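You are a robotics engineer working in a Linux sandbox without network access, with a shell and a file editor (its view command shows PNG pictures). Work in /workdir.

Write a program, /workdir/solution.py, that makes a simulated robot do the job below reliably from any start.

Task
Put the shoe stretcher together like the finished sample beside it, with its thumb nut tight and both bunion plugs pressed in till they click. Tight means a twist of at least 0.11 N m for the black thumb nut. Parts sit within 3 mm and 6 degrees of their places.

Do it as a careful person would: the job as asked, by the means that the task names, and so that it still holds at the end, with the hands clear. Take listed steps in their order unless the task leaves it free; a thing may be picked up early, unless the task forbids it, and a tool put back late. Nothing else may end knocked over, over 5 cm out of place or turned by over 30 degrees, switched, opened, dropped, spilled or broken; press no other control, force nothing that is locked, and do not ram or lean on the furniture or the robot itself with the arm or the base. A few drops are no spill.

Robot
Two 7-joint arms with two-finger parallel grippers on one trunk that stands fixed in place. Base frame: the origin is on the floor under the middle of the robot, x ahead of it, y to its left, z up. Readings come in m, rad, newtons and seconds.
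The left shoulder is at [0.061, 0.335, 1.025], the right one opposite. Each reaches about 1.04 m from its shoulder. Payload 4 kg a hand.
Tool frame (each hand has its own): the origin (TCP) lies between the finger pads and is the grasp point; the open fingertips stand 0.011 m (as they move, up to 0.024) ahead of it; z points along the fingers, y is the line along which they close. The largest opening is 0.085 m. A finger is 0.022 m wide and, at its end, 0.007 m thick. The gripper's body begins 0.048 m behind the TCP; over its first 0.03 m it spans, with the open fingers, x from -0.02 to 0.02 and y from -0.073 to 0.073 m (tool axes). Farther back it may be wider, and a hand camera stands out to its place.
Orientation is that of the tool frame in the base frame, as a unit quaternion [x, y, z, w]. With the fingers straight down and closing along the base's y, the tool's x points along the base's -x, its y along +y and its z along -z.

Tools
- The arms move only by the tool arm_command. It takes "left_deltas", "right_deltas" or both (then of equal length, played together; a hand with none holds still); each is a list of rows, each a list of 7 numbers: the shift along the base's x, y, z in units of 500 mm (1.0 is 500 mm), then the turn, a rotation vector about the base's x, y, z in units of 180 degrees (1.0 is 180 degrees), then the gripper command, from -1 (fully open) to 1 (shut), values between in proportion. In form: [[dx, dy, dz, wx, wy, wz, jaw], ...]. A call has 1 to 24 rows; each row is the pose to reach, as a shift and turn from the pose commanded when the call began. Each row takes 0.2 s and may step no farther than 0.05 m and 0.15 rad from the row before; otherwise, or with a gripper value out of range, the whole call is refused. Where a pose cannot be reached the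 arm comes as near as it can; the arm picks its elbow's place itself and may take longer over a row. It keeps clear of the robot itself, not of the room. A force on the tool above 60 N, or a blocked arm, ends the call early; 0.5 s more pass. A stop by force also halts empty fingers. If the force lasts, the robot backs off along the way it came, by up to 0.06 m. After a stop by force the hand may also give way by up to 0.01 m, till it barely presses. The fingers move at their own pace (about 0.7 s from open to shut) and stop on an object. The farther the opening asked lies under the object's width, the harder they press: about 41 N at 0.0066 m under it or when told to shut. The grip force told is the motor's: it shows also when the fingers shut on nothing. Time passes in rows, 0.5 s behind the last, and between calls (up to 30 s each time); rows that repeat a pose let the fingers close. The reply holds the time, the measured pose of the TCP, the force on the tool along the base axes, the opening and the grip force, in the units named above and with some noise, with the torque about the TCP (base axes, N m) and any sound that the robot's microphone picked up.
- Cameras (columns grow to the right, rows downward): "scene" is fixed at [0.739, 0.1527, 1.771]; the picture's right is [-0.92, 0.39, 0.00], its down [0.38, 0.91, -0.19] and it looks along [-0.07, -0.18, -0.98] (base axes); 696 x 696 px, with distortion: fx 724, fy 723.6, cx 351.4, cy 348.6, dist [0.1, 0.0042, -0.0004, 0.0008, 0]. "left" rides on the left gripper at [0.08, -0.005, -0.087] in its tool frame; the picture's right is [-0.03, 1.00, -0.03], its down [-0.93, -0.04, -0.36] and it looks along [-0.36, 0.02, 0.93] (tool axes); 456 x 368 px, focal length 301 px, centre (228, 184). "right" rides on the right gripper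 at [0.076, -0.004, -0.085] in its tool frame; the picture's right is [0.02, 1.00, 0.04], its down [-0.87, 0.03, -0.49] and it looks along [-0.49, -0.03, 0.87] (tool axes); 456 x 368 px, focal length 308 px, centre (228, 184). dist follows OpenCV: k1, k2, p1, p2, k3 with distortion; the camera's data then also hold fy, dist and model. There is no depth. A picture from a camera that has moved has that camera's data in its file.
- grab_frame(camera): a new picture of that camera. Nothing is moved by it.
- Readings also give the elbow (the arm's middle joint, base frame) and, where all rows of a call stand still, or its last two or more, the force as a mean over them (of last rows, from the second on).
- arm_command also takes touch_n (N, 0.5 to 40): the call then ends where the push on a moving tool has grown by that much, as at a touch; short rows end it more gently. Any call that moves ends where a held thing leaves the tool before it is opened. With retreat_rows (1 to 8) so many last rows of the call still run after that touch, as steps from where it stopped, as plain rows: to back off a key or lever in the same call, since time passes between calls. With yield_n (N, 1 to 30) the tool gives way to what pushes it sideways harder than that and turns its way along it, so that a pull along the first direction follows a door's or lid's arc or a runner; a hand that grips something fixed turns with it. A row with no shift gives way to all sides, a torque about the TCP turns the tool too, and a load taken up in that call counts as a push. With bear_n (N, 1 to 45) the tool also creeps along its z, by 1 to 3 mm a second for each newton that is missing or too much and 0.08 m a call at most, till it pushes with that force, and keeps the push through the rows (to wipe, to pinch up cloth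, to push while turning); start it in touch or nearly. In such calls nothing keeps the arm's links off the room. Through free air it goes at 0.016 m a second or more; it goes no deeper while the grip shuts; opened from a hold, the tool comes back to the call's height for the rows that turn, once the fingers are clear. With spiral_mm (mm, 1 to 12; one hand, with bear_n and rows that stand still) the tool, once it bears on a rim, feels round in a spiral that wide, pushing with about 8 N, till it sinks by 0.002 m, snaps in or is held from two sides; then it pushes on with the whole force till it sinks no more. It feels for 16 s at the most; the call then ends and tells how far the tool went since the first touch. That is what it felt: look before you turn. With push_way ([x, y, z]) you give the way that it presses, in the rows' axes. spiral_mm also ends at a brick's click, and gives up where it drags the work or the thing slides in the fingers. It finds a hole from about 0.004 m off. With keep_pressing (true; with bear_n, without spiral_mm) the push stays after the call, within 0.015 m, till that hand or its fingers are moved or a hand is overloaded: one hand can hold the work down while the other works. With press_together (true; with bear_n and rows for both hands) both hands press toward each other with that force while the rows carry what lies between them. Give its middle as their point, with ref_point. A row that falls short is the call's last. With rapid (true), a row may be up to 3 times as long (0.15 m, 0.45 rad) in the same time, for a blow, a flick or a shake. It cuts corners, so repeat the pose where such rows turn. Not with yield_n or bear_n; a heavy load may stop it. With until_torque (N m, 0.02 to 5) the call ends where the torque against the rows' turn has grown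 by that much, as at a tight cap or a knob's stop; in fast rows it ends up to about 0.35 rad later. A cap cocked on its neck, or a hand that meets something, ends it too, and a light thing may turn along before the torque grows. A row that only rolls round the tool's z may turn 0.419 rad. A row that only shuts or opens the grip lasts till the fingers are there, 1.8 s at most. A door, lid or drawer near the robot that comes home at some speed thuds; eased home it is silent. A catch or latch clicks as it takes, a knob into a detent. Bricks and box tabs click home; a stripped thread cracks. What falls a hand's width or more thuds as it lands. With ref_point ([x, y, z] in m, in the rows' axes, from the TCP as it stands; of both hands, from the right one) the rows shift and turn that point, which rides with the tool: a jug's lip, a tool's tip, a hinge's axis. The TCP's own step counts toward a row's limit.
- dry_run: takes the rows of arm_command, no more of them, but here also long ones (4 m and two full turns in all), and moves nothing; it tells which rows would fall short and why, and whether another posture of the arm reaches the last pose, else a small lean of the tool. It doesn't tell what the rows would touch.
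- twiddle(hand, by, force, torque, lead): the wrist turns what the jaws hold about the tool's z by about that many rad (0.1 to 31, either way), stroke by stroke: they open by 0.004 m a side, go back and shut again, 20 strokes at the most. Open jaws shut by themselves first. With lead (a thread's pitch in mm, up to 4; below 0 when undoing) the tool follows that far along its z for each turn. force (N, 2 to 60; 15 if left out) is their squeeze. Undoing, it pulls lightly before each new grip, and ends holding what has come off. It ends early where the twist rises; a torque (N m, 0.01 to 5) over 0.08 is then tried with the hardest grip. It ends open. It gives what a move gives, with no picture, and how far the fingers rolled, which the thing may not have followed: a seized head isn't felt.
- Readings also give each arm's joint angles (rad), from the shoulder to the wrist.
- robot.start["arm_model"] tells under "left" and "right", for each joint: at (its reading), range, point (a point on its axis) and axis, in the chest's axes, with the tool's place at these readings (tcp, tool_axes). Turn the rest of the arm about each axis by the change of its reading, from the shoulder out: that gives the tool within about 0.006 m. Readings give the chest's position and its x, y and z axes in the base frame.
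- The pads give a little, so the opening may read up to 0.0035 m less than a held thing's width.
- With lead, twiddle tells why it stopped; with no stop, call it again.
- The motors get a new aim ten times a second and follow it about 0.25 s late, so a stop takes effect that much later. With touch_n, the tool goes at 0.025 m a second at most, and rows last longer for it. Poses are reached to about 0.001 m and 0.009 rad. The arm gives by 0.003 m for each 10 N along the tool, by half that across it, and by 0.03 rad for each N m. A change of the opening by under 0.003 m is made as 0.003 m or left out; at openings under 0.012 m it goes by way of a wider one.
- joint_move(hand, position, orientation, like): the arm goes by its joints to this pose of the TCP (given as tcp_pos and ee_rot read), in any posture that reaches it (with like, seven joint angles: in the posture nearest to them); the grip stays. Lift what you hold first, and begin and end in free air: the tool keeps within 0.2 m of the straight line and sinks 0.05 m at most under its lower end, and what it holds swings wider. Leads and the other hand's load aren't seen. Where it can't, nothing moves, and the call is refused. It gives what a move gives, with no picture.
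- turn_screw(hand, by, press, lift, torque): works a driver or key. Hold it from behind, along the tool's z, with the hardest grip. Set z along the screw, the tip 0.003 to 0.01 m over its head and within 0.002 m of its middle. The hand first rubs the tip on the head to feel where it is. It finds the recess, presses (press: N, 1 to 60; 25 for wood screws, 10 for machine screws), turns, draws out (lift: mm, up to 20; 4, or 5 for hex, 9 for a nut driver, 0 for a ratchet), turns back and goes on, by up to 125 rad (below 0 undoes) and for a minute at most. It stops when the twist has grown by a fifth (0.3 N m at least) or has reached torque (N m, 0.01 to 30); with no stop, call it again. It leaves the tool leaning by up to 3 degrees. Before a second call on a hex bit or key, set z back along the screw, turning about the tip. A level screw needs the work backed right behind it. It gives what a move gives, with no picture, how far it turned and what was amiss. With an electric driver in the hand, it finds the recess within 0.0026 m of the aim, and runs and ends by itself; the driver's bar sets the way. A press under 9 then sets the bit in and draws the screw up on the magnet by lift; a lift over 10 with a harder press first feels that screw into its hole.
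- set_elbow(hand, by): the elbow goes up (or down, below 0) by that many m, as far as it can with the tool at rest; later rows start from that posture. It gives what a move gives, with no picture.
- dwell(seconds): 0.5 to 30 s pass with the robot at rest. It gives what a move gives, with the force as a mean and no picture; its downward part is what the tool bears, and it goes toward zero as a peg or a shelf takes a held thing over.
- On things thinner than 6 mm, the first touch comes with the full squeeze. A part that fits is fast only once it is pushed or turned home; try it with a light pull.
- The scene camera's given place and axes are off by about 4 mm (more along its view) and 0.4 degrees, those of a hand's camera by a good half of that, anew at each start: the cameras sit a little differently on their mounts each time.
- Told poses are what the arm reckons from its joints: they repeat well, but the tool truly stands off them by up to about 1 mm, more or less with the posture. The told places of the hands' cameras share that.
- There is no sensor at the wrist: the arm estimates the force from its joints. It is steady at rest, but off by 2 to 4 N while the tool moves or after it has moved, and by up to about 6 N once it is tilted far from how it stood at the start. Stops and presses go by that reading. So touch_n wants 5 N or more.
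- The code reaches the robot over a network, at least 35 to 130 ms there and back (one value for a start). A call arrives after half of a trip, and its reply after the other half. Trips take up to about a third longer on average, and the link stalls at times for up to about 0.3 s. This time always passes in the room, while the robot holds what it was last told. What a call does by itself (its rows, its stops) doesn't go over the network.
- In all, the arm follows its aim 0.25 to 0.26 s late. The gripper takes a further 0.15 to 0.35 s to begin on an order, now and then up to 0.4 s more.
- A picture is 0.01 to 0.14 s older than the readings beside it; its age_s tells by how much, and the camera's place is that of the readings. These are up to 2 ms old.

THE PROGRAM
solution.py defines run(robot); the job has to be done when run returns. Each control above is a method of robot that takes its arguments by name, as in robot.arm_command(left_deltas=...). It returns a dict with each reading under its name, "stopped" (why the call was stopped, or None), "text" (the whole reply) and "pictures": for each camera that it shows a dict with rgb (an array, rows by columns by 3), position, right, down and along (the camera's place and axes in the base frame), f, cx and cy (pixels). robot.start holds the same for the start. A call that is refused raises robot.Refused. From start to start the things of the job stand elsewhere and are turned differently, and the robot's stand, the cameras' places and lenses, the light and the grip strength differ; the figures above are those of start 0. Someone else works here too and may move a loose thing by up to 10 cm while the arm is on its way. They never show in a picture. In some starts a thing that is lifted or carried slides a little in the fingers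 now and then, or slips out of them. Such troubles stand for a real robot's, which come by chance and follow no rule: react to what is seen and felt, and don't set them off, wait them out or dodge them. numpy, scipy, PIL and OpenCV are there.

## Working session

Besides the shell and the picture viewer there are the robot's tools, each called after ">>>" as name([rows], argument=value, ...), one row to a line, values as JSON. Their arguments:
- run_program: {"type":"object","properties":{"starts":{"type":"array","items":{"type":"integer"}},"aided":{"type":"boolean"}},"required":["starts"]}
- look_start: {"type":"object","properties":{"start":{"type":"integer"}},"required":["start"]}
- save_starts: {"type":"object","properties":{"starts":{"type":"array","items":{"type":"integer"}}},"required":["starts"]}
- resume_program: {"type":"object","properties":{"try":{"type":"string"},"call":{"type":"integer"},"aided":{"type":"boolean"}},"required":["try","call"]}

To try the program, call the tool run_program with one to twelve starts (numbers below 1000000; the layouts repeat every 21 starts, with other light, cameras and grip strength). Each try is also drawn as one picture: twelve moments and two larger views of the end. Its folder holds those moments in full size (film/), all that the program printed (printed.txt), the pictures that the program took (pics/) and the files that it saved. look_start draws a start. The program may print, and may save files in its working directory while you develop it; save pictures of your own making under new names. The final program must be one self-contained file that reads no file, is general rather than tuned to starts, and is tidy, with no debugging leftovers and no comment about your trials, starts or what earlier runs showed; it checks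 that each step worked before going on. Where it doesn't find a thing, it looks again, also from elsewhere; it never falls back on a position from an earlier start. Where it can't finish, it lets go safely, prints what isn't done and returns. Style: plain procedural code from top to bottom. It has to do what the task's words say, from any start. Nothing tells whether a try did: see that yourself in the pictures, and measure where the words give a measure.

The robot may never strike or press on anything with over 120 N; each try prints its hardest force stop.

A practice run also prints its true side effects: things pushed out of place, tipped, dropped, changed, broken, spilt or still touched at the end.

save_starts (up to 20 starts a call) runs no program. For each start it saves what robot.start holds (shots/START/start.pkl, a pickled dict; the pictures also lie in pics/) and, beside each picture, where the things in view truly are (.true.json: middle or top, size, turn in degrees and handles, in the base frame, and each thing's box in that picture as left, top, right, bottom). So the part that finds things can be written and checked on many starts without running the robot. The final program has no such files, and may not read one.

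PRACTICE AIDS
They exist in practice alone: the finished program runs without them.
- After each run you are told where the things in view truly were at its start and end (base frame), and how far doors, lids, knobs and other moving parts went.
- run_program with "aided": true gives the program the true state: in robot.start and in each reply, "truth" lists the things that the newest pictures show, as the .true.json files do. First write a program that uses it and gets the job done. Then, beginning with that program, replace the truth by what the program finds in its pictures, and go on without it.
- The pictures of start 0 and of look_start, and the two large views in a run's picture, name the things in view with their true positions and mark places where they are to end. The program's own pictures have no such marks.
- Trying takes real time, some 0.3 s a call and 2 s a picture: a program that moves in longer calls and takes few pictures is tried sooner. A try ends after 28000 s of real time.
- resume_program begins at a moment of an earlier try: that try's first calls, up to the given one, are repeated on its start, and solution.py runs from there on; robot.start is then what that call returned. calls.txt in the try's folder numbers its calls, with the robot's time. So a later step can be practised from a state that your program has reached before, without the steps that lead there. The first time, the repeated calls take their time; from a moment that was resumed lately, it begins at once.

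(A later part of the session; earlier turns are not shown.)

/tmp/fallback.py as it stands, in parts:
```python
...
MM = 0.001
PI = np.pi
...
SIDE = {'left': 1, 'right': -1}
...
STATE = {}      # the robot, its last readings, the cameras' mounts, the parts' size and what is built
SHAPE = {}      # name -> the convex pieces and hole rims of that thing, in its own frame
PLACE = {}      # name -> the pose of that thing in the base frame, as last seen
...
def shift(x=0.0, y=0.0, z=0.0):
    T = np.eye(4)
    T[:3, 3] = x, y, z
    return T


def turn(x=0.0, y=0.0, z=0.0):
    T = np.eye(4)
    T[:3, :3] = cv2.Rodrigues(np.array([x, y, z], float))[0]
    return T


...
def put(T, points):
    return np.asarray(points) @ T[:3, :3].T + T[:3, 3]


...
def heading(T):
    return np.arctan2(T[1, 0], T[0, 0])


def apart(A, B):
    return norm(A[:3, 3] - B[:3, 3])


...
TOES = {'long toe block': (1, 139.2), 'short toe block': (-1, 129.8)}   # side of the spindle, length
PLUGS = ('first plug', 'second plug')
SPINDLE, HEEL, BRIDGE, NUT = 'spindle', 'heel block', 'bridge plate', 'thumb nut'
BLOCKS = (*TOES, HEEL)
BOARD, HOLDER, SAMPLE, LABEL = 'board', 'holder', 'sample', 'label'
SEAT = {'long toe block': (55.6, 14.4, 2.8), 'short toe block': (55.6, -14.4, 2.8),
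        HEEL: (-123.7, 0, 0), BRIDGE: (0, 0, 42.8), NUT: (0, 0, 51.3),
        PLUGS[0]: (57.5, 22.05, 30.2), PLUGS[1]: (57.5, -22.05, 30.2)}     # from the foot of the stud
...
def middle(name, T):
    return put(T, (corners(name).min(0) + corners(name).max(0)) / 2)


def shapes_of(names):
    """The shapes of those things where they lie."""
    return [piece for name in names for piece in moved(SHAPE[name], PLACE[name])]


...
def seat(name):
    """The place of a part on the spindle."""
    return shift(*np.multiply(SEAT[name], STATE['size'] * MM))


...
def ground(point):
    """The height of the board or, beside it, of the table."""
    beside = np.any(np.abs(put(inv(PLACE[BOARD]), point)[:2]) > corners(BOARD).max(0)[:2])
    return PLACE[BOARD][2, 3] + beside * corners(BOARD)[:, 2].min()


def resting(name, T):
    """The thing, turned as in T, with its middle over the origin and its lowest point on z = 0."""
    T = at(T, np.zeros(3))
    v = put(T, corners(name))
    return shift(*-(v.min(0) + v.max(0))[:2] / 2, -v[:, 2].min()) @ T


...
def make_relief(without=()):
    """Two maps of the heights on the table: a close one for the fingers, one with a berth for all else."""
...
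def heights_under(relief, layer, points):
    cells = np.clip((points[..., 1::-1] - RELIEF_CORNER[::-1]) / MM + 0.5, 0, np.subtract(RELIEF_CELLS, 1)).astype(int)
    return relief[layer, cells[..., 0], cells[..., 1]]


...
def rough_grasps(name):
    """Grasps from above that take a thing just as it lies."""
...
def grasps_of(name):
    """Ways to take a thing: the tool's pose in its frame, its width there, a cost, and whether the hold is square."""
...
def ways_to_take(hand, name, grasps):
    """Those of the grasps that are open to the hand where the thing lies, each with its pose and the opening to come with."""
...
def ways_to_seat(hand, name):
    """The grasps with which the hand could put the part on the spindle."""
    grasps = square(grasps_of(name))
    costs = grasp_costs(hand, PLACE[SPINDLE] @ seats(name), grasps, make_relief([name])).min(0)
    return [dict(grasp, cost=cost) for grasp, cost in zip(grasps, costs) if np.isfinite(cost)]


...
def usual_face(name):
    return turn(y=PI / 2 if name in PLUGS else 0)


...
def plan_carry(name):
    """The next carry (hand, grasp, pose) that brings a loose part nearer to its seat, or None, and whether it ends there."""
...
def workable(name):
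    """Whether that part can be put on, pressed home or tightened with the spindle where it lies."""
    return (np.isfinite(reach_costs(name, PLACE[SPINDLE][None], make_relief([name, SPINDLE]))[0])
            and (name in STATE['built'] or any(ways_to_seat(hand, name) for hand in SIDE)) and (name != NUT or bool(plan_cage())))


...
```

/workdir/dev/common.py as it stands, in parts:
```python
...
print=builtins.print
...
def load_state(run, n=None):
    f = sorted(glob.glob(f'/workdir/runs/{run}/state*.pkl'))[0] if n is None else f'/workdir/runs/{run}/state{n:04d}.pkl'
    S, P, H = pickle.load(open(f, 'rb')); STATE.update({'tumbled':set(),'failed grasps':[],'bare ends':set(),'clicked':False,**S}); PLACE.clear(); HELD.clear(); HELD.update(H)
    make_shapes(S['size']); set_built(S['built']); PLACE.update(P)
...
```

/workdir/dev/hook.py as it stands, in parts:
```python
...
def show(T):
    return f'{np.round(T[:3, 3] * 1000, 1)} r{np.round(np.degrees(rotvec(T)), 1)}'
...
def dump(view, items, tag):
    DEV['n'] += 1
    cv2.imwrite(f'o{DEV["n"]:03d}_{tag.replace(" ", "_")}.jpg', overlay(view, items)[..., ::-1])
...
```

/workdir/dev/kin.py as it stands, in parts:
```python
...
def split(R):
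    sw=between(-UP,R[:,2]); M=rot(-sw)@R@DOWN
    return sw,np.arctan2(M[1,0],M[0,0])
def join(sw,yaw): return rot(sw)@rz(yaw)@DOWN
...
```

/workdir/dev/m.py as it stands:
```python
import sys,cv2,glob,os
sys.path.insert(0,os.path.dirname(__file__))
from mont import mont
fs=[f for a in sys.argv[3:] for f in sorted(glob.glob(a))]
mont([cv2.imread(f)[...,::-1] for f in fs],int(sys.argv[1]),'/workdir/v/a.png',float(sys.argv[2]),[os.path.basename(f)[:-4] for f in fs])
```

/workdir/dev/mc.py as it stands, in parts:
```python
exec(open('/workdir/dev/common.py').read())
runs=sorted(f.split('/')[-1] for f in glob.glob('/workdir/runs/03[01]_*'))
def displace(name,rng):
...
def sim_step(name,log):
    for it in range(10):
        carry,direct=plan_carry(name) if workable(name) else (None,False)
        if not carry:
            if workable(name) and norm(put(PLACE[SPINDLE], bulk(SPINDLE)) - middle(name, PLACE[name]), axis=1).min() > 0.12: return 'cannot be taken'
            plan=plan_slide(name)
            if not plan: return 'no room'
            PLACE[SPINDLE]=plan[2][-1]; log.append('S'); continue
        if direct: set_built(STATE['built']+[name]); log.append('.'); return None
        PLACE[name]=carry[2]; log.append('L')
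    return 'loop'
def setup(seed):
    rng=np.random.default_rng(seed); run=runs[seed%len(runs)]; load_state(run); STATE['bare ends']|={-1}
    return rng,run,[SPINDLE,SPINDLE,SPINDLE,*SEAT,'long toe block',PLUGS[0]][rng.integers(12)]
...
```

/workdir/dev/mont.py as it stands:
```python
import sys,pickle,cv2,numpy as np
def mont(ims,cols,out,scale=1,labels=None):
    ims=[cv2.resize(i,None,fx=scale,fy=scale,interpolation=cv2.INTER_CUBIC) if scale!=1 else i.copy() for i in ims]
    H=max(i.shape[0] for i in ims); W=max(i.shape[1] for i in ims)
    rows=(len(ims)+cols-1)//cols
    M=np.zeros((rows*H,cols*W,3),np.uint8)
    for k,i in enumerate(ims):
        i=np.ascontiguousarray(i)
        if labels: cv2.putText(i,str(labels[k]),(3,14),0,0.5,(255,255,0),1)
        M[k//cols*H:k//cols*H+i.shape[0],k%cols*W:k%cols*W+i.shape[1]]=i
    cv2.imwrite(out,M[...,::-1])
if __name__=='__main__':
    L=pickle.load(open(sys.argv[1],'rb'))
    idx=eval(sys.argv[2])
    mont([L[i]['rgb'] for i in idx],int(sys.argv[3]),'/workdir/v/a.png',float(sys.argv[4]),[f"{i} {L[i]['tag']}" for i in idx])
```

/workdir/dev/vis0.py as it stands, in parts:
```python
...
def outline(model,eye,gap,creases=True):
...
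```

>>> run_program(starts=[730001,730002,730003,730004,730005,730006,730007,730008,730009,730010,730011,730012])

```text
start 730001: the program ran to its end; ended at 1326 s after 688 calls; force stops 0; side effects: none; picture: runs/042_start730001/film.png
truly, at the start (base frame, m): stretcher spindle middle [0.756, -0.183, 0.76], turned -99.0 degrees; long toe block middle [0.765, -0.422, 0.748], turned 58.0 degrees; short toe block middle [0.657, -0.415, 0.748], turned 27.0 degrees; brass bridge plate middle [0.667, 0.022, 0.732], turned 172.0 degrees; heel block middle [0.748, 0.122, 0.753], turned -33.0 degrees; black thumb nut middle [0.579, -0.097, 0.723], turned 124.0 degrees; white bunion plug middle [0.598, -0.135, 0.736], turned -87.0 degrees; white bunion plug middle [0.562, -0.255, 0.724], turned -133.0 degrees; stretcher work board middle [0.757, -0.146, 0.727], turned -97.0 degrees; finished sample stretcher middle [0.9, 0.031, 0.761], turned -97.0 degrees
truly, at the end (base frame, m): stretcher spindle middle [0.695, -0.186, 0.76], turned -94.0 degrees; long toe block middle [0.712, -0.3, 0.752], turned -94.0 degrees; short toe block middle [0.663, -0.292, 0.752], turned -94.0 degrees; brass bridge plate middle [0.691, -0.248, 0.776], turned 86.0 degrees; heel block middle [0.699, -0.124, 0.753], turned -94.0 degrees; black thumb nut middle [0.691, -0.248, 0.787], turned 116.0 degrees; white bunion plug middle [0.709, -0.307, 0.762], turned -164.0 degrees; white bunion plug middle [0.665, -0.303, 0.763], turned -111.0 degrees
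truly, parts that move: white left trainer tongue turns from 0 (shut) to 150 (open) degrees: 117.1 at the start, 117.1 to 117.1 on the way, 117.1 at the end
The long toe block is in its place.
The short toe block is in its place.
The heel block is in its place.
The bridge plate is in its place.
The thumb nut is in its place.
The thumb nut stands a twist of 0.25 N m.
The first plug has clicked home.
The second plug has clicked home.
The shoe stretcher is put together.

start 730002: the program ran to its end; ended at 377 s after 227 calls; force stops 0; side effects: none; picture: runs/042_start730002/film.png
truly, at the start (base frame, m): stretcher spindle middle [0.749, 0.02, 0.766], turned -90.0 degrees; long toe block middle [0.783, -0.242, 0.754], turned 47.0 degrees; short toe block middle [0.687, -0.264, 0.754], turned -124.0 degrees; brass bridge plate middle [0.632, 0.167, 0.739], turned 93.0 degrees; heel block middle [0.643, 0.321, 0.759], turned -108.0 degrees; black thumb nut middle [0.597, 0.091, 0.741], turned -158.0 degrees; white bunion plug middle [0.61, -0.013, 0.742], turned -176.0 degrees; white bunion plug middle [0.66, -0.172, 0.742], turned -24.0 degrees; stretcher work board middle [0.735, 0.017, 0.733], turned -89.0 degrees
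truly, at the end (base frame, m): stretcher spindle middle [0.699, 0.029, 0.766], turned -96.0 degrees; long toe block middle [0.747, -0.239, 0.754], turned 64.0 degrees; short toe block middle [0.685, -0.263, 0.754], turned -122.0 degrees; brass bridge plate middle [0.632, 0.167, 0.739], turned 93.0 degrees; heel block middle [0.643, 0.321, 0.759], turned -108.0 degrees; black thumb nut middle [0.597, 0.091, 0.741], turned -158.0 degrees; white bunion plug middle [0.605, -0.008, 0.742], turned 132.0 degrees; white bunion plug middle [0.662, -0.179, 0.742], turned -74.0 degrees
truly, parts that move: white left trainer tongue turns from 0 (shut) to 150 (open) degrees: 105.2 at the start, 105.2 to 105.2 on the way, 105.2 at the end
long toe block: the long toe block has slipped out of the right hand
long toe block: the long toe block has slipped out of the right hand
long toe block: the long toe block cannot be taken where it lies
long toe block: the long toe block cannot be taken where it lies
long toe block: the long toe block cannot be taken where it lies
long toe block: the long toe block cannot be taken where it lies
long toe block: the long toe block cannot be taken where it lies
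long toe block: the long toe block cannot be taken where it lies
long toe block: the long toe block cannot be taken where it lies
long toe block: the long toe block cannot be taken where it lies
long toe block: the long toe block cannot be taken where it lies
Not done: long toe block, short toe block, heel block, bridge plate, thumb nut, tightening, first plug, second plug

start 730003: the program ran to its end; ended at 1259 s after 714 calls; force stops 0; side effects: none; picture: runs/042_start730003/film.png
truly, at the start (base frame, m): stretcher spindle middle [0.746, -0.082, 0.758], turned -105.0 degrees; long toe block middle [0.762, -0.333, 0.746], turned 61.0 degrees; short toe block middle [0.663, -0.312, 0.746], turned -82.0 degrees; brass bridge plate middle [0.643, 0.095, 0.731], turned 176.0 degrees; heel block middle [0.695, 0.202, 0.751], turned 44.0 degrees; black thumb nut middle [0.709, 0.054, 0.733], turned -84.0 degrees; white bunion plug middle [0.652, -0.069, 0.734], turned 151.0 degrees; white bunion plug middle [0.657, -0.189, 0.734], turned -132.0 degrees
truly, at the end (base frame, m): stretcher spindle middle [0.743, -0.083, 0.758], turned -107.0 degrees; long toe block middle [0.735, -0.196, 0.75], turned -106.0 degrees; short toe block middle [0.69, -0.178, 0.75], turned -107.0 degrees; brass bridge plate middle [0.726, -0.141, 0.774], turned 74.0 degrees; heel block middle [0.76, -0.024, 0.751], turned -107.0 degrees; black thumb nut middle [0.726, -0.142, 0.785], turned 175.0 degrees; white bunion plug middle [0.689, -0.19, 0.761], turned -161.0 degrees; white bunion plug middle [0.731, -0.202, 0.76], turned -162.0 degrees
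truly, parts that move: white left trainer tongue turns from 0 (shut) to 150 (open) degrees: 132 at the start, 132 to 132 on the way, 132 at the end
The long toe block is in its place.
short toe block: the short toe block has slipped out of the right hand
The short toe block is in its place.
The heel block is in its place.
The bridge plate is in its place.
The thumb nut is in its place.
The thumb nut stands a twist of 0.38 N m.
The first plug has clicked home.
The second plug has clicked home.
The shoe stretcher is put together.

start 730004: the program ran to its end; ended at 1277 s after 697 calls; force stops 0; side effects: none; picture: runs/042_start730004/film.png
truly, at the start (base frame, m): stretcher spindle middle [0.725, -0.059, 0.76], turned -97.0 degrees; long toe block middle [0.774, -0.348, 0.748], turned 160.0 degrees; short toe block middle [0.626, -0.294, 0.748], turned 105.0 degrees; brass bridge plate middle [0.632, 0.119, 0.732], turned 173.0 degrees; heel block middle [0.764, 0.195, 0.753], turned -134.0 degrees; black thumb nut middle [0.595, 0.086, 0.734], turned -2.0 degrees; white bunion plug middle [0.575, -0.064, 0.735], turned -106.0 degrees; white bunion plug middle [0.585, -0.121, 0.735], turned 62.0 degrees; stretcher work board middle [0.739, -0.041, 0.727], turned -96.0 degrees
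truly, at the end (base frame, m): stretcher spindle middle [0.728, -0.058, 0.76], turned -96.0 degrees; long toe block middle [0.74, -0.174, 0.752], turned -96.0 degrees; short toe block middle [0.691, -0.165, 0.752], turned -96.0 degrees; brass bridge plate middle [0.721, -0.12, 0.776], turned 84.0 degrees; heel block middle [0.734, 0.003, 0.753], turned -96.0 degrees; black thumb nut middle [0.721, -0.121, 0.788], turned 175.0 degrees; white bunion plug middle [0.737, -0.181, 0.762], turned -146.0 degrees; white bunion plug middle [0.692, -0.176, 0.763], turned -153.0 degrees
truly, parts that move: white left trainer tongue turns from 0 (shut) to 150 (open) degrees: 126.7 at the start, 126.7 to 126.7 on the way, 126.7 at the end
The long toe block is in its place.
The short toe block is in its place.
The heel block is in its place.
The bridge plate is in its place.
The thumb nut is in its place.
The thumb nut stands a twist of 0.38 N m.
The first plug has clicked home.
The second plug has clicked home.
The shoe stretcher is put together.

start 730005: the program ran to its end; ended at 1549 s after 786 calls; force stops 0; side effects: none; picture: runs/042_start730005/film.png
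truly, at the start (base frame, m): stretcher spindle middle [0.738, 0.176, 0.763], turned -87.0 degrees; long toe block middle [0.701, -0.09, 0.751], turned 116.0 degrees; short toe block middle [0.848, -0.096, 0.751], turned -19.0 degrees; brass bridge plate middle [0.635, 0.291, 0.734], turned -170.0 degrees; heel block middle [0.58, 0.166, 0.755], turned 82.0 degrees; black thumb nut middle [0.596, 0.321, 0.737], turned -65.0 degrees; white bunion plug middle [0.671, 0.153, 0.738], turned 115.0 degrees; white bunion plug middle [0.601, 0.093, 0.738], turned -119.0 degrees; finished sample stretcher middle [0.849, 0.403, 0.764], turned -84.0 degrees; stretcher work board middle [0.747, 0.194, 0.729], turned -84.0 degrees
truly, at the end (base frame, m): stretcher spindle middle [0.676, -0.042, 0.763], turned -98.0 degrees; long toe block middle [0.684, -0.16, 0.754], turned -98.0 degrees; short toe block middle [0.636, -0.148, 0.754], turned -99.0 degrees; brass bridge plate middle [0.667, -0.105, 0.779], turned -98.0 degrees; heel block middle [0.685, 0.02, 0.755], turned -98.0 degrees; black thumb nut middle [0.667, -0.105, 0.791], turned 26.0 degrees; white bunion plug middle [0.681, -0.167, 0.765], turned 144.0 degrees; white bunion plug middle [0.636, -0.16, 0.765], turned -154.0 degrees
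truly, parts that move: white left trainer tongue turns from 0 (shut) to 150 (open) degrees: 100.2 at the start, 100.2 to 100.2 on the way, 100.2 at the end
The long toe block is in its place.
The short toe block is in its place.
The heel block is in its place.
The bridge plate is in its place.
The thumb nut is in its place.
The thumb nut stands a twist of 0.24 N m.
The first plug has clicked home.
The second plug has clicked home.
The shoe stretcher is put together.

start 730006: the program ran to its end; ended at 1620 s after 880 calls; force stops 0; side effects: none; picture: runs/042_start730006/film.png
truly, at the start (base frame, m): stretcher spindle middle [0.678, -0.086, 0.757], turned -87.0 degrees; long toe block middle [0.768, -0.145, 0.745], turned -86.0 degrees; short toe block middle [0.886, -0.145, 0.745], turned 52.0 degrees; brass bridge plate middle [0.66, 0.272, 0.729], turned -26.0 degrees; heel block middle [0.685, 0.35, 0.75], turned 117.0 degrees; black thumb nut middle [0.614, 0.236, 0.72], turned 45.0 degrees; white bunion plug middle [0.627, 0.115, 0.724], turned 175.0 degrees; white bunion plug middle [0.728, 0.075, 0.733], turned -44.0 degrees
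truly, at the end (base frame, m): stretcher spindle middle [0.692, -0.093, 0.757], turned -80.0 degrees; long toe block middle [0.735, -0.2, 0.749], turned -81.0 degrees; short toe block middle [0.685, -0.204, 0.749], turned -81.0 degrees; brass bridge plate middle [0.702, -0.155, 0.774], turned -79.0 degrees; heel block middle [0.681, -0.032, 0.75], turned -81.0 degrees; black thumb nut middle [0.702, -0.154, 0.785], turned -1.0 degrees; white bunion plug middle [0.69, -0.215, 0.76], turned -153.0 degrees; white bunion plug middle [0.734, -0.207, 0.76], turned -122.0 degrees
truly, parts that move: white left trainer tongue turns from 0 (shut) to 150 (open) degrees: 133.1 at the start, 133.1 to 133.1 on the way, 133.1 at the end
long toe block: the long toe block has been moved
The long toe block is in its place.
The short toe block is in its place.
The heel block is in its place.
The bridge plate is in its place.
The thumb nut is in its place.
The thumb nut stands a twist of 0.30 N m.
The first plug has clicked home.
The second plug has clicked home.
The shoe stretcher is put together.

start 730007: the program ran to its end; ended at 1216 s after 638 calls; force stops 0; side effects: none; picture: runs/042_start730007/film.png
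truly, at the start (base frame, m): stretcher spindle middle [0.723, -0.017, 0.753], turned -95.0 degrees; long toe block middle [0.767, -0.287, 0.741], turned 76.0 degrees; short toe block middle [0.657, -0.277, 0.741], turned -75.0 degrees; brass bridge plate middle [0.606, 0.139, 0.726], turned -7.0 degrees; heel block middle [0.69, 0.201, 0.746], turned 144.0 degrees; black thumb nut middle [0.54, -0.023, 0.723], turned -165.0 degrees; white bunion plug middle [0.601, -0.04, 0.734], turned 51.0 degrees; white bunion plug middle [0.565, -0.179, 0.729], turned 171.0 degrees; stretcher work board middle [0.716, 0.014, 0.72], turned -91.0 degrees; finished sample stretcher middle [0.839, 0.203, 0.754], turned -91.0 degrees
truly, at the end (base frame, m): stretcher spindle middle [0.722, -0.017, 0.753], turned -96.0 degrees; long toe block middle [0.735, -0.131, 0.745], turned -96.0 degrees; short toe block middle [0.687, -0.121, 0.745], turned -96.0 degrees; brass bridge plate middle [0.716, -0.079, 0.769], turned -97.0 degrees; heel block middle [0.728, 0.044, 0.746], turned -96.0 degrees; black thumb nut middle [0.716, -0.079, 0.78], turned 125.0 degrees; white bunion plug middle [0.688, -0.133, 0.756], turned 28.0 degrees; white bunion plug middle [0.732, -0.137, 0.756], turned -149.0 degrees
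truly, parts that move: white left trainer tongue turns from 0 (shut) to 150 (open) degrees: 142.9 at the start, 142.9 to 142.9 on the way, 142.9 at the end
The long toe block is in its place.
The short toe block is in its place.
The heel block is in its place.
The bridge plate is in its place.
The thumb nut is in its place.
The thumb nut stands a twist of 0.25 N m.
The first plug has clicked home.
The second plug has clicked home.
The shoe stretcher is put together.

start 730008: the program ran to its end; ended at 1368 s after 784 calls; force stops 0; side effects: none; picture: runs/042_start730008/film.png
truly, at the start (base frame, m): stretcher spindle middle [0.75, -0.1, 0.754], turned -73.0 degrees; long toe block middle [0.788, -0.344, 0.742], turned 75.0 degrees; short toe block middle [0.696, -0.31, 0.742], turned -96.0 degrees; brass bridge plate middle [0.625, 0.088, 0.727], turned -170.0 degrees; heel block middle [0.548, 0.046, 0.736], turned 164.0 degrees; black thumb nut middle [0.621, 0.025, 0.729], turned -2.0 degrees; white bunion plug middle [0.588, -0.058, 0.73], turned 44.0 degrees; white bunion plug middle [0.604, -0.113, 0.73], turned 19.0 degrees
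truly, at the end (base frame, m): stretcher spindle middle [0.694, -0.052, 0.754], turned -93.0 degrees; long toe block middle [0.713, -0.163, 0.746], turned -92.0 degrees; short toe block middle [0.665, -0.156, 0.746], turned -92.0 degrees; brass bridge plate middle [0.691, -0.113, 0.769], turned 88.0 degrees; heel block middle [0.696, 0.007, 0.747], turned -92.0 degrees; black thumb nut middle [0.691, -0.113, 0.78], turned -122.0 degrees; white bunion plug middle [0.667, -0.167, 0.756], turned -92.0 degrees; white bunion plug middle [0.71, -0.169, 0.756], turned -73.0 degrees
truly, parts that move: white left trainer tongue turns from 0 (shut) to 150 (open) degrees: 143.5 at the start, 143.5 to 143.5 on the way, 143.5 at the end
The long toe block is in its place.
The short toe block is in its place.
The heel block is in its place.
The bridge plate is in its place.
thumb nut: the thumb nut has slipped out of the right hand
The thumb nut is in its place.
The thumb nut stands a twist of 0.25 N m.
The first plug has clicked home.
The second plug has clicked home.
The shoe stretcher is put together.

start 730009: the program ran to its end; ended at 1608 s after 879 calls; force stops 0; side effects: none; picture: runs/042_start730009/film.png
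truly, at the start (base frame, m): stretcher spindle middle [0.697, -0.071, 0.754], turned -100.0 degrees; long toe block middle [0.596, -0.347, 0.742], turned 91.0 degrees; short toe block middle [0.707, -0.338, 0.742], turned -107.0 degrees; brass bridge plate middle [0.587, 0.072, 0.727], turned 173.0 degrees; heel block middle [0.595, 0.165, 0.747], turned 100.0 degrees; black thumb nut middle [0.536, 0.042, 0.729], turned -32.0 degrees; white bunion plug middle [0.571, -0.075, 0.73], turned -60.0 degrees; white bunion plug middle [0.496, -0.199, 0.719], turned 106.0 degrees
truly, at the end (base frame, m): stretcher spindle middle [0.697, -0.068, 0.754], turned -101.0 degrees; long toe block middle [0.7, -0.181, 0.746], turned -101.0 degrees; short toe block middle [0.654, -0.168, 0.746], turned -101.0 degrees; brass bridge plate middle [0.686, -0.128, 0.77], turned -101.0 degrees; heel block middle [0.708, -0.009, 0.747], turned -101.0 degrees; black thumb nut middle [0.685, -0.128, 0.781], turned 60.0 degrees; white bunion plug middle [0.696, -0.187, 0.757], turned -14.0 degrees; white bunion plug middle [0.654, -0.179, 0.757], turned -113.0 degrees
truly, parts that move: white left trainer tongue turns from 0 (shut) to 150 (open) degrees: 146.7 at the start, 146.7 to 146.7 on the way, 146.7 at the end
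long toe block: the long toe block has been moved
The long toe block is in its place.
The short toe block is in its place.
The heel block is in its place.
bridge plate: the bridge plate has slipped out of the right hand
bridge plate: the bridge plate has slipped out of the right hand
The bridge plate is in its place.
The thumb nut is in its place.
The thumb nut stands a twist of 0.33 N m.
first plug: the first plug has slipped out of the right hand
The first plug has clicked home.
The second plug has clicked home.
The shoe stretcher is put together.

start 730010: the program ran to its end; ended at 1642 s after 856 calls; force stops 0; side effects: none; picture: runs/042_start730010/film.png
truly, at the start (base frame, m): stretcher spindle middle [0.686, 0.087, 0.768], turned -69.0 degrees; long toe block middle [0.637, -0.16, 0.756], turned 33.0 degrees; short toe block middle [0.755, -0.165, 0.756], turned -166.0 degrees; brass bridge plate middle [0.551, 0.247, 0.74], turned -21.0 degrees; heel block middle [0.68, 0.433, 0.761], turned -138.0 degrees; black thumb nut middle [0.532, 0.172, 0.743], turned -61.0 degrees; white bunion plug middle [0.548, 0.029, 0.744], turned -36.0 degrees; white bunion plug middle [0.534, -0.036, 0.744], turned 12.0 degrees; stretcher work board middle [0.686, 0.127, 0.735], turned -88.0 degrees; finished sample stretcher middle [0.801, 0.326, 0.769], turned -88.0 degrees
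truly, at the end (base frame, m): stretcher spindle middle [0.639, 0.005, 0.768], turned -97.0 degrees; long toe block middle [0.649, -0.111, 0.76], turned -97.0 degrees; short toe block middle [0.6, -0.1, 0.76], turned -97.0 degrees; brass bridge plate middle [0.631, -0.057, 0.785], turned 83.0 degrees; heel block middle [0.646, 0.066, 0.761], turned -97.0 degrees; black thumb nut middle [0.631, -0.057, 0.796], turned 62.0 degrees; white bunion plug middle [0.646, -0.117, 0.771], turned -129.0 degrees; white bunion plug middle [0.601, -0.111, 0.771], turned -137.0 degrees
truly, parts that move: white left trainer tongue turns from 0 (shut) to 150 (open) degrees: 133.8 at the start, 133.8 to 133.8 on the way, 133.8 at the end
long toe block: the long toe block has slipped out of the left hand
long toe block: the long toe block has slipped out of the left hand
The long toe block is in its place.
The short toe block is in its place.
The heel block is in its place.
The bridge plate is in its place.
The thumb nut is in its place.
The thumb nut stands a twist of 0.22 N m.
The first plug has clicked home.
The second plug has clicked home.
The shoe stretcher is put together.

start 730011: the program ran to its end; ended at 1451 s after 835 calls; force stops 0; side effects: none; picture: runs/042_start730011/film.png
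truly, at the start (base frame, m): stretcher spindle middle [0.731, -0.046, 0.761], turned -97.0 degrees; long toe block middle [0.752, -0.35, 0.748], turned 42.0 degrees; short toe block middle [0.624, -0.3, 0.748], turned -69.0 degrees; brass bridge plate middle [0.62, 0.111, 0.732], turned 12.0 degrees; heel block middle [0.688, 0.219, 0.753], turned -180.0 degrees; black thumb nut middle [0.635, -0.073, 0.734], turned -48.0 degrees; white bunion plug middle [0.532, -0.074, 0.724], turned 78.0 degrees; white bunion plug middle [0.546, -0.183, 0.735], turned 41.0 degrees
truly, at the end (base frame, m): stretcher spindle middle [0.733, -0.048, 0.761], turned -97.0 degrees; long toe block middle [0.745, -0.165, 0.752], turned -97.0 degrees; short toe block middle [0.695, -0.155, 0.752], turned -97.0 degrees; brass bridge plate middle [0.726, -0.111, 0.777], turned -97.0 degrees; heel block middle [0.74, 0.016, 0.753], turned -97.0 degrees; black thumb nut middle [0.726, -0.111, 0.788], turned -10.0 degrees; white bunion plug middle [0.696, -0.167, 0.763], turned -122.0 degrees; white bunion plug middle [0.742, -0.172, 0.763], turned 101.0 degrees
truly, parts that move: white left trainer tongue turns from 0 (shut) to 150 (open) degrees: 110.9 at the start, 110.9 to 110.9 on the way, 110.9 at the end
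The long toe block is in its place.
short toe block: the short toe block has slipped out of the right hand
The short toe block is in its place.
The heel block is in its place.
The bridge plate is in its place.
thumb nut: the thumb nut has slid in the fingers
The thumb nut is in its place.
The thumb nut stands a twist of 0.36 N m.
first plug: the first plug has slipped out of the right hand
The first plug has clicked home.
The second plug has clicked home.
The shoe stretcher is put together.

start 730012: the program ran to its end; ended at 1496 s after 799 calls; force stops 0; side effects: none; picture: runs/042_start730012/film.png
truly, at the start (base frame, m): stretcher spindle middle [0.699, 0.021, 0.754], turned -85.0 degrees; long toe block middle [0.654, -0.255, 0.742], turned -165.0 degrees; short toe block middle [0.777, -0.234, 0.742], turned -63.0 degrees; brass bridge plate middle [0.563, 0.169, 0.727], turned 177.0 degrees; heel block middle [0.525, 0.111, 0.747], turned 122.0 degrees; black thumb nut middle [0.542, -0.032, 0.729], turned 46.0 degrees; white bunion plug middle [0.609, -0.02, 0.73], turned 35.0 degrees; white bunion plug middle [0.508, -0.071, 0.719], turned 17.0 degrees; finished sample stretcher middle [0.795, 0.221, 0.756], turned -86.0 degrees; stretcher work board middle [0.687, 0.022, 0.722], turned -86.0 degrees; green brush pot middle [0.843, 0.502, 0.75], turned 110.0 degrees
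truly, at the end (base frame, m): stretcher spindle middle [0.673, -0.088, 0.754], turned -96.0 degrees; long toe block middle [0.686, -0.202, 0.746], turned -96.0 degrees; short toe block middle [0.638, -0.193, 0.746], turned -96.0 degrees; brass bridge plate middle [0.668, -0.15, 0.77], turned -96.0 degrees; heel block middle [0.679, -0.027, 0.747], turned -96.0 degrees; black thumb nut middle [0.667, -0.149, 0.781], turned -149.0 degrees; white bunion plug middle [0.683, -0.208, 0.757], turned -38.0 degrees; white bunion plug middle [0.64, -0.204, 0.757], turned 140.0 degrees
truly, parts that move: white left trainer tongue turns from 0 (shut) to 150 (open) degrees: 130.7 at the start, 130.7 to 130.7 on the way, 130.7 at the end
The long toe block is in its place.
The short toe block is in its place.
The heel block is in its place.
bridge plate: the bridge plate has been moved
The bridge plate is in its place.
The thumb nut is in its place.
The thumb nut stands a twist of 0.23 N m.
The first plug has clicked home.
The second plug has clicked home.
The shoe stretcher is put together.
```

```bash
cd /workdir; wc -l /tmp/mc1.txt; grep FAIL /tmp/mc1.txt; grep -A8 Trace /tmp/mc1.txt; cd runs/042_start730002; ls pics/*.png | tail -8; cd ../..; python3 dev/m.py 2 1.3 $(ls runs/042_start730002/pics/*scene.png | tail -1) $(ls runs/042_start730002/pics/*right.png | tail -1)
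```

```text
190 /tmp/mc1.txt
5 030_start300011 first plug ......SSSSSSSSSS FAIL second plug loop 49
15 031_start300019 first plug .... FAIL thumb nut cannot be taken 7
16 031_start300020 bridge plate .... FAIL thumb nut cannot be taken 7
29 030_start300011 first plug ......SSSSSSSSSS FAIL second plug loop 62
39 031_start300019 first plug .... FAIL thumb nut cannot be taken 7
40 031_start300020 bridge plate .... FAIL thumb nut cannot be taken 9
63 031_start300019 heel block .... FAIL thumb nut cannot be taken 10
64 031_start300020 bridge plate .... FAIL thumb nut cannot be taken 8
77 030_start300011 spindle S......SSSSSSSSS FAIL second plug cannot be taken 58
88 031_start300020 bridge plate .... FAIL thumb nut cannot be taken 7
101 030_start300011 long toe block ......SSSSSSSSSS FAIL second plug loop 43
111 031_start300019 heel block .... FAIL thumb nut cannot be taken 7
112 031_start300020 spindle S....S FAIL thumb nut cannot be taken 18
123 030_start300009 spindle S.L... FAIL thumb nut no room 7
125 030_start300011 heel block ......SSSSSSSSSS FAIL second plug loop 55
135 031_start300019 heel block .... FAIL thumb nut cannot be taken 8
136 031_start300020 first plug .... FAIL thumb nut cannot be taken 7
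147 030_start300009 spindle S.L... FAIL thumb nut no room 7
149 030_start300011 long toe block ......SSSSSSSSSS FAIL second plug loop 47
159 031_start300019 long toe block .... FAIL thumb nut cannot be taken 6
160 031_start300020 spindle S....SSS FAIL thumb nut cannot be taken 35
183 031_start300019 first plug .... FAIL thumb nut cannot be taken 6
184 031_start300020 short toe block .... FAIL thumb nut cannot be taken 6
pics/237_scene.png
pics/240_right.png
pics/243_right.png
pics/246_right.png
pics/248_scene.png
pics/251_right.png
pics/254_right.png
pics/257_right.png
```

View /workdir/v/a.png

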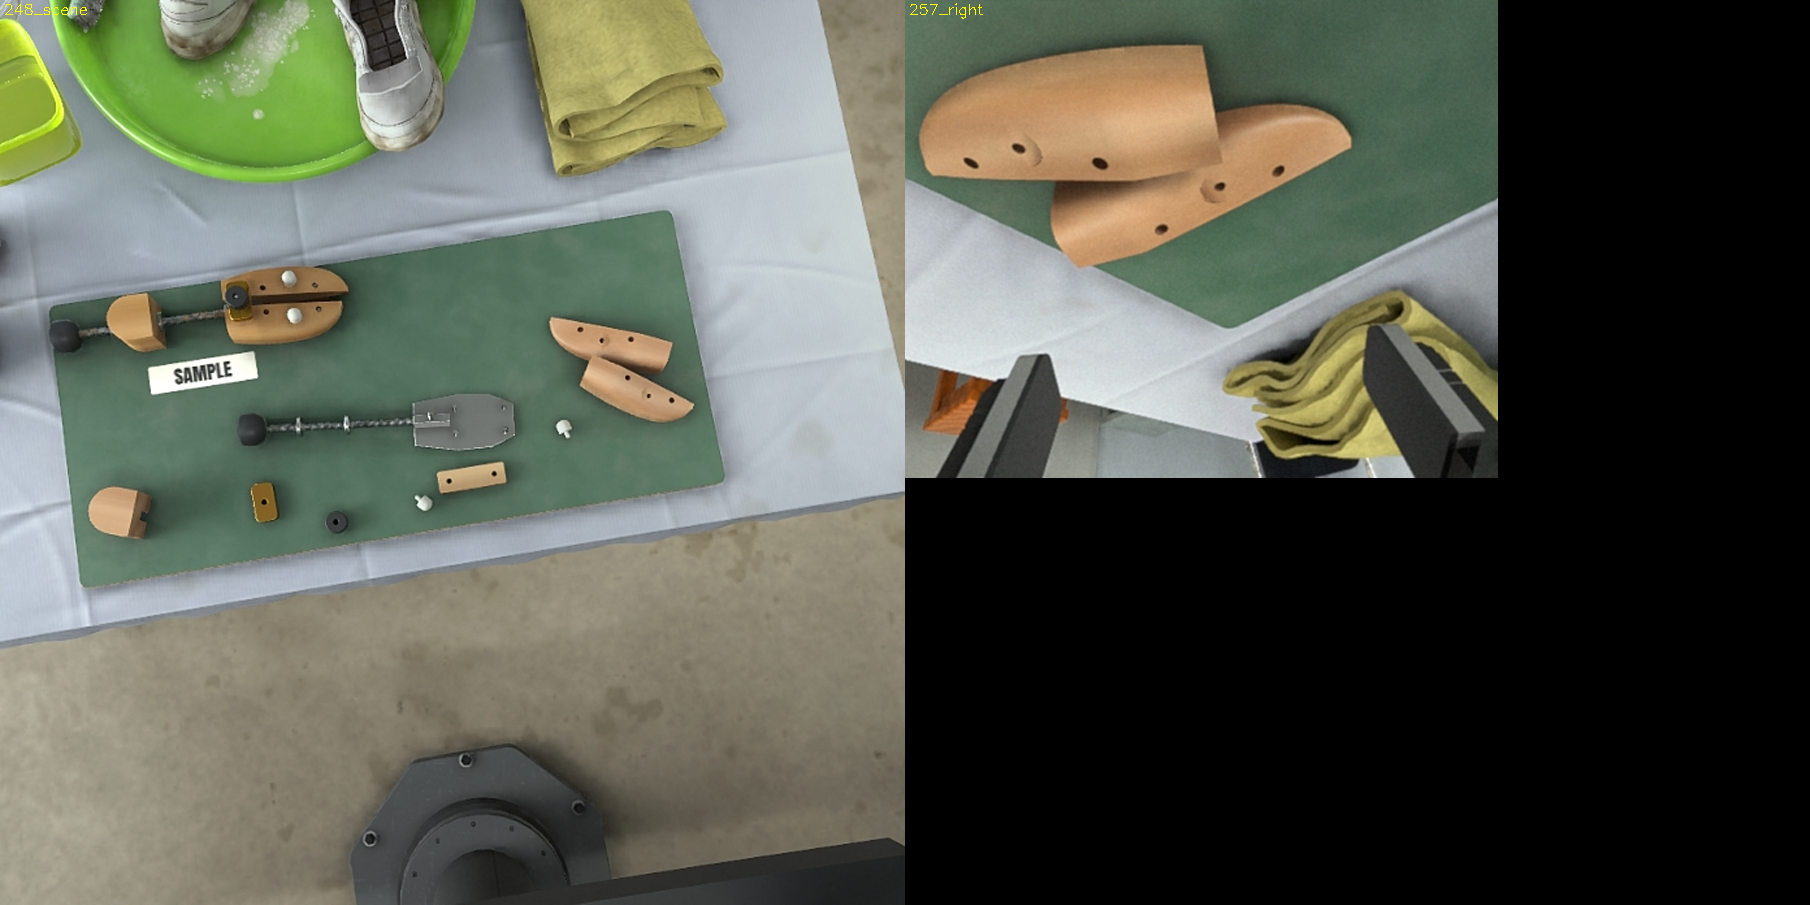

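>>> save_starts(starts=[730002])

```text
shots/730002: start.pkl, pics/000_scene.true.json, pics/000_right.true.json, pics/000_left.true.json
```

```bash
cd /workdir && pkill -f dev/mc.py; cp solution.py /tmp/fallback.py; grep -n "measure(thumb nut\|take(" runs/031_start300019/dev.txt | cut -c1-150 | head -12; python3 - <<'EOF'
s=open('/workdir/dev/mc.py').read()
a=s.index('def setup')
s=s[:a]+'''def outline(name,T): return put(T,np.vstack([np.linspace(a,b,int(norm(b-a)/(3*MM))+2) for p in SHAPE[name] for a,b in zip(p['a'],p['b'])]))
def drop(name,rng):
    """Somewhere on the way to the seat, and on till it touches something."""
    relief=make_relief([name]); a,b=middle(name,PLACE[name]),(PLACE[SPINDLE]@seat(name))[:3,3]
    for _ in range(400):
        p=a+rng.uniform()*(b-a)+rng.normal(0,0.02,3); d=turn(z=rng.uniform(0,6.3))[:3,0]
        face=usual_face(name) if rng.uniform()<0.75 or name not in BLOCKS else turn(x=PI/2*(TOES[name][0] if name in TOES else 1))
        yaw=heading(PLACE[name])+rng.normal(0,0.4) if rng.uniform()<0.5 else rng.uniform(0,6.3); last=None
        for k in range(20):
            T=shift(*(p+k*MM*d)[:2],ground(p))@turn(z=yaw)@resting(name,face); pts=outline(name,T)
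            if np.max(heights_under(relief,0,pts)-pts[:,2])>1.2*MM: break
            last=T
        if last is not None and k<19: PLACE[name]=last; return True
def setup(seed):
    rng=np.random.default_rng(seed); run=runs[seed%len(runs)]; load_state(run); STATE['bare ends']|={-1}
    seen={};taken=set()
    for l in open(f'/workdir/runs/{run}/dev.txt'):
        m=re.match(r'\\s*measure\\(([a-z ]+)\\) -> \\(\\[(.*?)\\] r\\[(.*?)\\]',l)
        if m and m[1] not in taken and m[1] in (NUT,BRIDGE,HEEL,*PLUGS): seen[m[1]]=shift(*np.array(m[2].split(),float)*MM)@turn(*np.radians(np.array(m[3].split(),float)))
        m=re.match(r'\\s*take\\(\\w+, ([a-z ]+)',l)
        if m: taken.add(m[1])
    for k,T in seen.items():
        if apart(T,PLACE.get(k,T))<0.03: PLACE[k]=T
    return rng,run,[SPINDLE,SPINDLE,SPINDLE,*SEAT,'long toe block','short toe block'][rng.integers(12)]
if sys.argv[0].endswith('mc.py'):
  for seed in eval(sys.argv[1]):
    rng,run,thing=setup(seed); log=[]; t=time.time(); res=None
    if not set(SEAT)<=set(PLACE): continue
    for name in SEAT:
        if thing==SPINDLE and not STATE['built']: displace(thing,rng)
        if name==thing: log.append('d'*bool(drop(name,rng)))
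        res=sim_step(name,log)
        if res:
            os.makedirs(f'/workdir/runs/mc{seed}',exist_ok=True); pickle.dump((dict(STATE),dict(PLACE),{}),open(f'/workdir/runs/mc{seed}/state0000.pkl','wb')); break
    print(seed,run,thing,''.join(log),'FAIL '+name+' '+res if res else 'ok',round(time.time()-t),flush=True)
'''
s=s.replace('range(10)','range(7)')
open('/workdir/dev/mc.py','w').write(s)
EOF
cat > dev/mcv.py <<'EOF'
exec(open('/workdir/dev/common.py').read())
ims=[]
for s in sys.argv[1:]:
    load_state('mc'+s); B=PLACE[BOARD]; im=np.full((440,900,3),200,np.uint8)
    nxt=[n for n in SEAT if n not in STATE['built']][0]
    for name in sorted(PLACE,key=lambda n:(n!=BOARD,n!=LABEL)):
        for p in shapes_of([name]):
            if 'planes' in p:
                v=put(inv(B),p['v'])[:,:2]*[1000,-1000]+[450,220]; h=cv2.convexHull(v.round().astype(np.int32))
                cv2.fillConvexPoly(im,h,(90,130,90) if name==BOARD else (0,0,255) if name==nxt else (150,150,150) if name in(SAMPLE,LABEL) else (255,200,150) if name==SPINDLE else (120,200,240)); cv2.polylines(im,[h],True,(0,0,0))
    cv2.putText(im,f'{s} {nxt} board {B[:2,3].round(2)}',(5,22),0,0.8,(0,0,0),2); ims.append(cv2.resize(im,None,fx=.6,fy=.6,interpolation=cv2.INTER_AREA))
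while len(ims)%3: ims.append(0*ims[0])
cv2.imwrite('/workdir/v/a.png',np.vstack([np.hstack(ims[k:k+3]) for k in range(0,len(ims),3)]))
EOF
rm -rf runs/mc*; export OMP_NUM_THREADS=1 OPENBLAS_NUM_THREADS=1; (timeout 570 python3 dev/mc.py "range(0,1000,2)" > /tmp/mc1.txt 2>&1 & timeout 570 python3 dev/mc.py "range(1,1000,2)" > /tmp/mc2.txt 2>&1; wait); cat /tmp/mc[12].txt | wc -l; grep -h "FAIL" /tmp/mc[12].txt; grep -A8 Trace /tmp/mc[12].txt
```

```text
17: take(right, long toe block, G<[-8.1  9.7 29.9] r[-178.     0.    26.9] c0.5 o54>) #23 t=57.4 real=184
43: take(right, short toe block, G<[-7.8 -9.7 37.8] r[180.  -0.   0.] c1.3 o54>) #77 t=145.4 real=286
68: take(left, heel block, G<[ 7.8  0.  45.4] r[  0. 180.   0.] c0.0 o68>) #129 t=232.1 real=395
93: take(left, bridge plate, G<[ 0.   0.  26.6] r[-118.  -118.   -17.8] c0.4 o42>) #182 t=318.1 real=495
115:  measure(thumb nut) -> ([531.  114.5 724.5] r[ 17.   -7.2 -86. ], 0.3329, 1) share 0.33 moved [-0.7  5.   2.1] r[15.8  5.7 -0.7] o056
116:  measure(thumb nut) -> ([528.1 113.3 733. ] r[ -0.   -0.  -88.6], 0.7587, 1) share 0.79 moved [-0.   0.6 -0.7] r[ 1.4 -2.3 -0.4] o057
117:  measure(thumb nut) -> ([528.  113.4 733.1] r[ -0.   -0.  -75.1], 0.7658, 1) share 0.79 moved [ 0.3  0.2 -0.1] r[ 0.8 -2.4  1.2] o058
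119: take(right, thumb nut, G<[-0.   0.  27.1] r[  -0.  -162.8   -0. ] c0.7 o42>) #235 t=411.2 real=607
165: take(left, first plug, G<[17.9  0.  -1.6] r[ -0. -90.  -0.] c0.0 o33>) #349 t=839.6 real=1166
176: take(right, first plug, G<[18.8  0.  11.5] r[  -0.  -104.9   -0. ] c0.6 o33>) #381 t=894.9 real=1216
210: take(right, second plug, G<[18.7  0.  14.9] r[  -0.  -114.1   -0. ] c1.9 o27>) #470 t=1044.0 real=1374
93
2 030_start300008 long toe block d.....SSSSSSS FAIL first plug loop 40
4 030_start300010 first plug L.SL....dSSSSSSS FAIL first plug loop 41
16 031_start300020 bridge plate ...dS..SSSSSSS FAIL first plug loop 107
26 030_start300008 long toe block d.....SSSSSSS FAIL first plug loop 34
40 031_start300020 bridge plate ...dS.S.SSSSSSS FAIL first plug loop 109
50 030_start300008 second plug .....SSSSSSS FAIL first plug loop 37
71 031_start300031 short toe block L.dS....L. FAIL second plug no room 10
75 030_start300009 thumb nut L.L...d FAIL thumb nut no room 6
123 030_start300009 spindle S.L... FAIL thumb nut no room 7
```

```bash
cd /workdir && python3 dev/mcv.py 2 4 16 71 75 123; grep -n "measure(first plug\|take(.*first" runs/030_start300008/dev.txt runs/031_start300020/dev.txt | cut -c1-170
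```

```text
runs/030_start300008/dev.txt:172:  measure(first plug) -> ([ 584.1 -120.   735.1] r[-66.9  68.5  69.6], 0.4094, 1) share 0.41 moved [-1.4  0.5  5.8] r[-4.9 -2.   0.3] o07
runs/030_start300008/dev.txt:173:  measure(first plug) -> ([ 578.8 -116.3  734.9] r[-16.5  88.2  20.2], 0.851, 1) share 0.85 moved [-1.2  0.3 -0.5] r[-0.4 -0.9  2.2] o080
runs/030_start300008/dev.txt:174:  measure(first plug) -> ([ 578.8 -116.3  734.9] r[-15.1  88.6  21.8], 0.8598, 1) share 0.86 moved [-0.  -1.   2.3] r[-0.1  0.1  2.1] o08
runs/030_start300008/dev.txt:177: take(right, first plug, G<[17.6  0.  -1.4] r[ -0. -90.  -0.] c1.4 o28>) #367 t=827.5 real=1114
runs/030_start300008/dev.txt:185:  measure(first plug) -> ([ 591.3 -199.2  735. ] r[-71.6 -66.6 -74.1], 0.9519, 1) share 0.95 moved [-1.2 -1.  -1.3] r[ 1.   1.2 -0.7] o08
runs/030_start300008/dev.txt:186:  measure(first plug) -> ([ 591.3 -199.2  735. ] r[-71.2 -67.2 -74.7], 0.9522, 1) share 0.95 moved [-2.5 -0.  -0.1] r[ 0.   0.1 -0.8] o08
runs/030_start300008/dev.txt:188: take(right, first plug, G<[18.3  0.  12.8] r[  -0.  -114.1   -0. ] c0.3 o34>) #399 t=883.4 real=1163
runs/031_start300020/dev.txt:172:  measure(first plug) -> ([ 558.8 -115.1  730.9] r[ 103.4   34.8 -104.8], 0.9264, 1) share 0.93 moved [1.7 7.1 0.1] r[ 6.6 -1.4  1.6] o07
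runs/031_start300020/dev.txt:173:  measure(first plug) -> ([ 558.9 -115.1  730.8] r[ 102.5   33.  -102.8], 0.9319, 1) share 0.93 moved [0.1 0.7 0. ] r[12.5 -0.9  2.1] o08
runs/031_start300020/dev.txt:175: take(left, first plug, G<[18.7  0.  15.3] r[  -0.  -109.5   -0. ] c0.6 o33>) #354 t=851.6 real=1185
```

View /workdir/v/a.png

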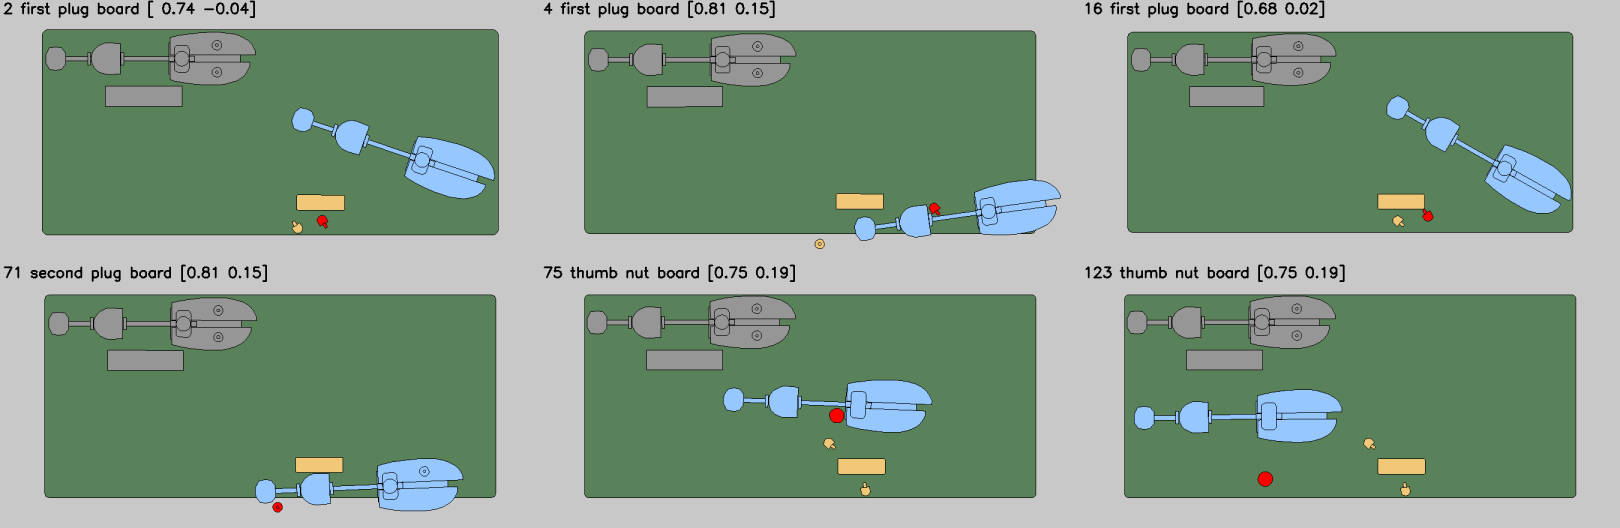

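```bash
cd /workdir && cat > /tmp/b.py <<'EOF'
exec(open('/workdir/dev/common.py').read())
for s in sys.argv[1:]:
    load_state('mc'+s); name=[n for n in SEAT if n not in STATE['built']][0]
    T=PLACE[name]; relief=make_relief([name])
    print(s,name,show(T),'hover',put(T, SHAPE[name][0]['v'])[:, 2].min() - heights_under(relief, 0, middle(name, T)), 'workable',workable(name))
    for hand in SIDE: print(hand,len(ways_to_take(hand,name,grasps_of(name))),len(ways_to_take(hand,name,rough_grasps(name))),len(ways_to_seat(hand,name)))
    print(plan_carry(name)[0] is not None)
EOF
python3 /tmp/b.py 2 16 4 71 75 123
```

```text
2 first plug [ 578.8 -116.3  734.9] r[-15.1  88.6  21.8] hover 0.0012802024138992563 workable True
left 0 15 0
right 0 15 10
False
16 first plug [ 558.9 -115.1  730.8] r[ 102.5   33.  -102.8] hover -0.001791847260316226 workable True
left 0 16 0
right 0 10 10
False
4 first plug [704.4 -74.  733.7] r[-33.5  85.4  33.5] hover 6.528534157723698e-09 workable True
left 0 0 0
right 0 0 6
False
71 second plug [626.9 115.  727.1] r[ 135.3 -117.4   -0.3] hover -0.00022075689541067867 workable False
left 2 0 2
right 2 0 10
True
75 thumb nut [719.7 146.7 732. ] r[  0.    0.  -67.3] hover 2.414836897113304e-08 workable False
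left 0 0 14
right 0 0 10
False
123 thumb nut [595.8 320.9 730.8] r[  0.    0.  -81.5] hover -0.0012067286491393991 workable False
left 16 72 16
right 10 0 6
True
```

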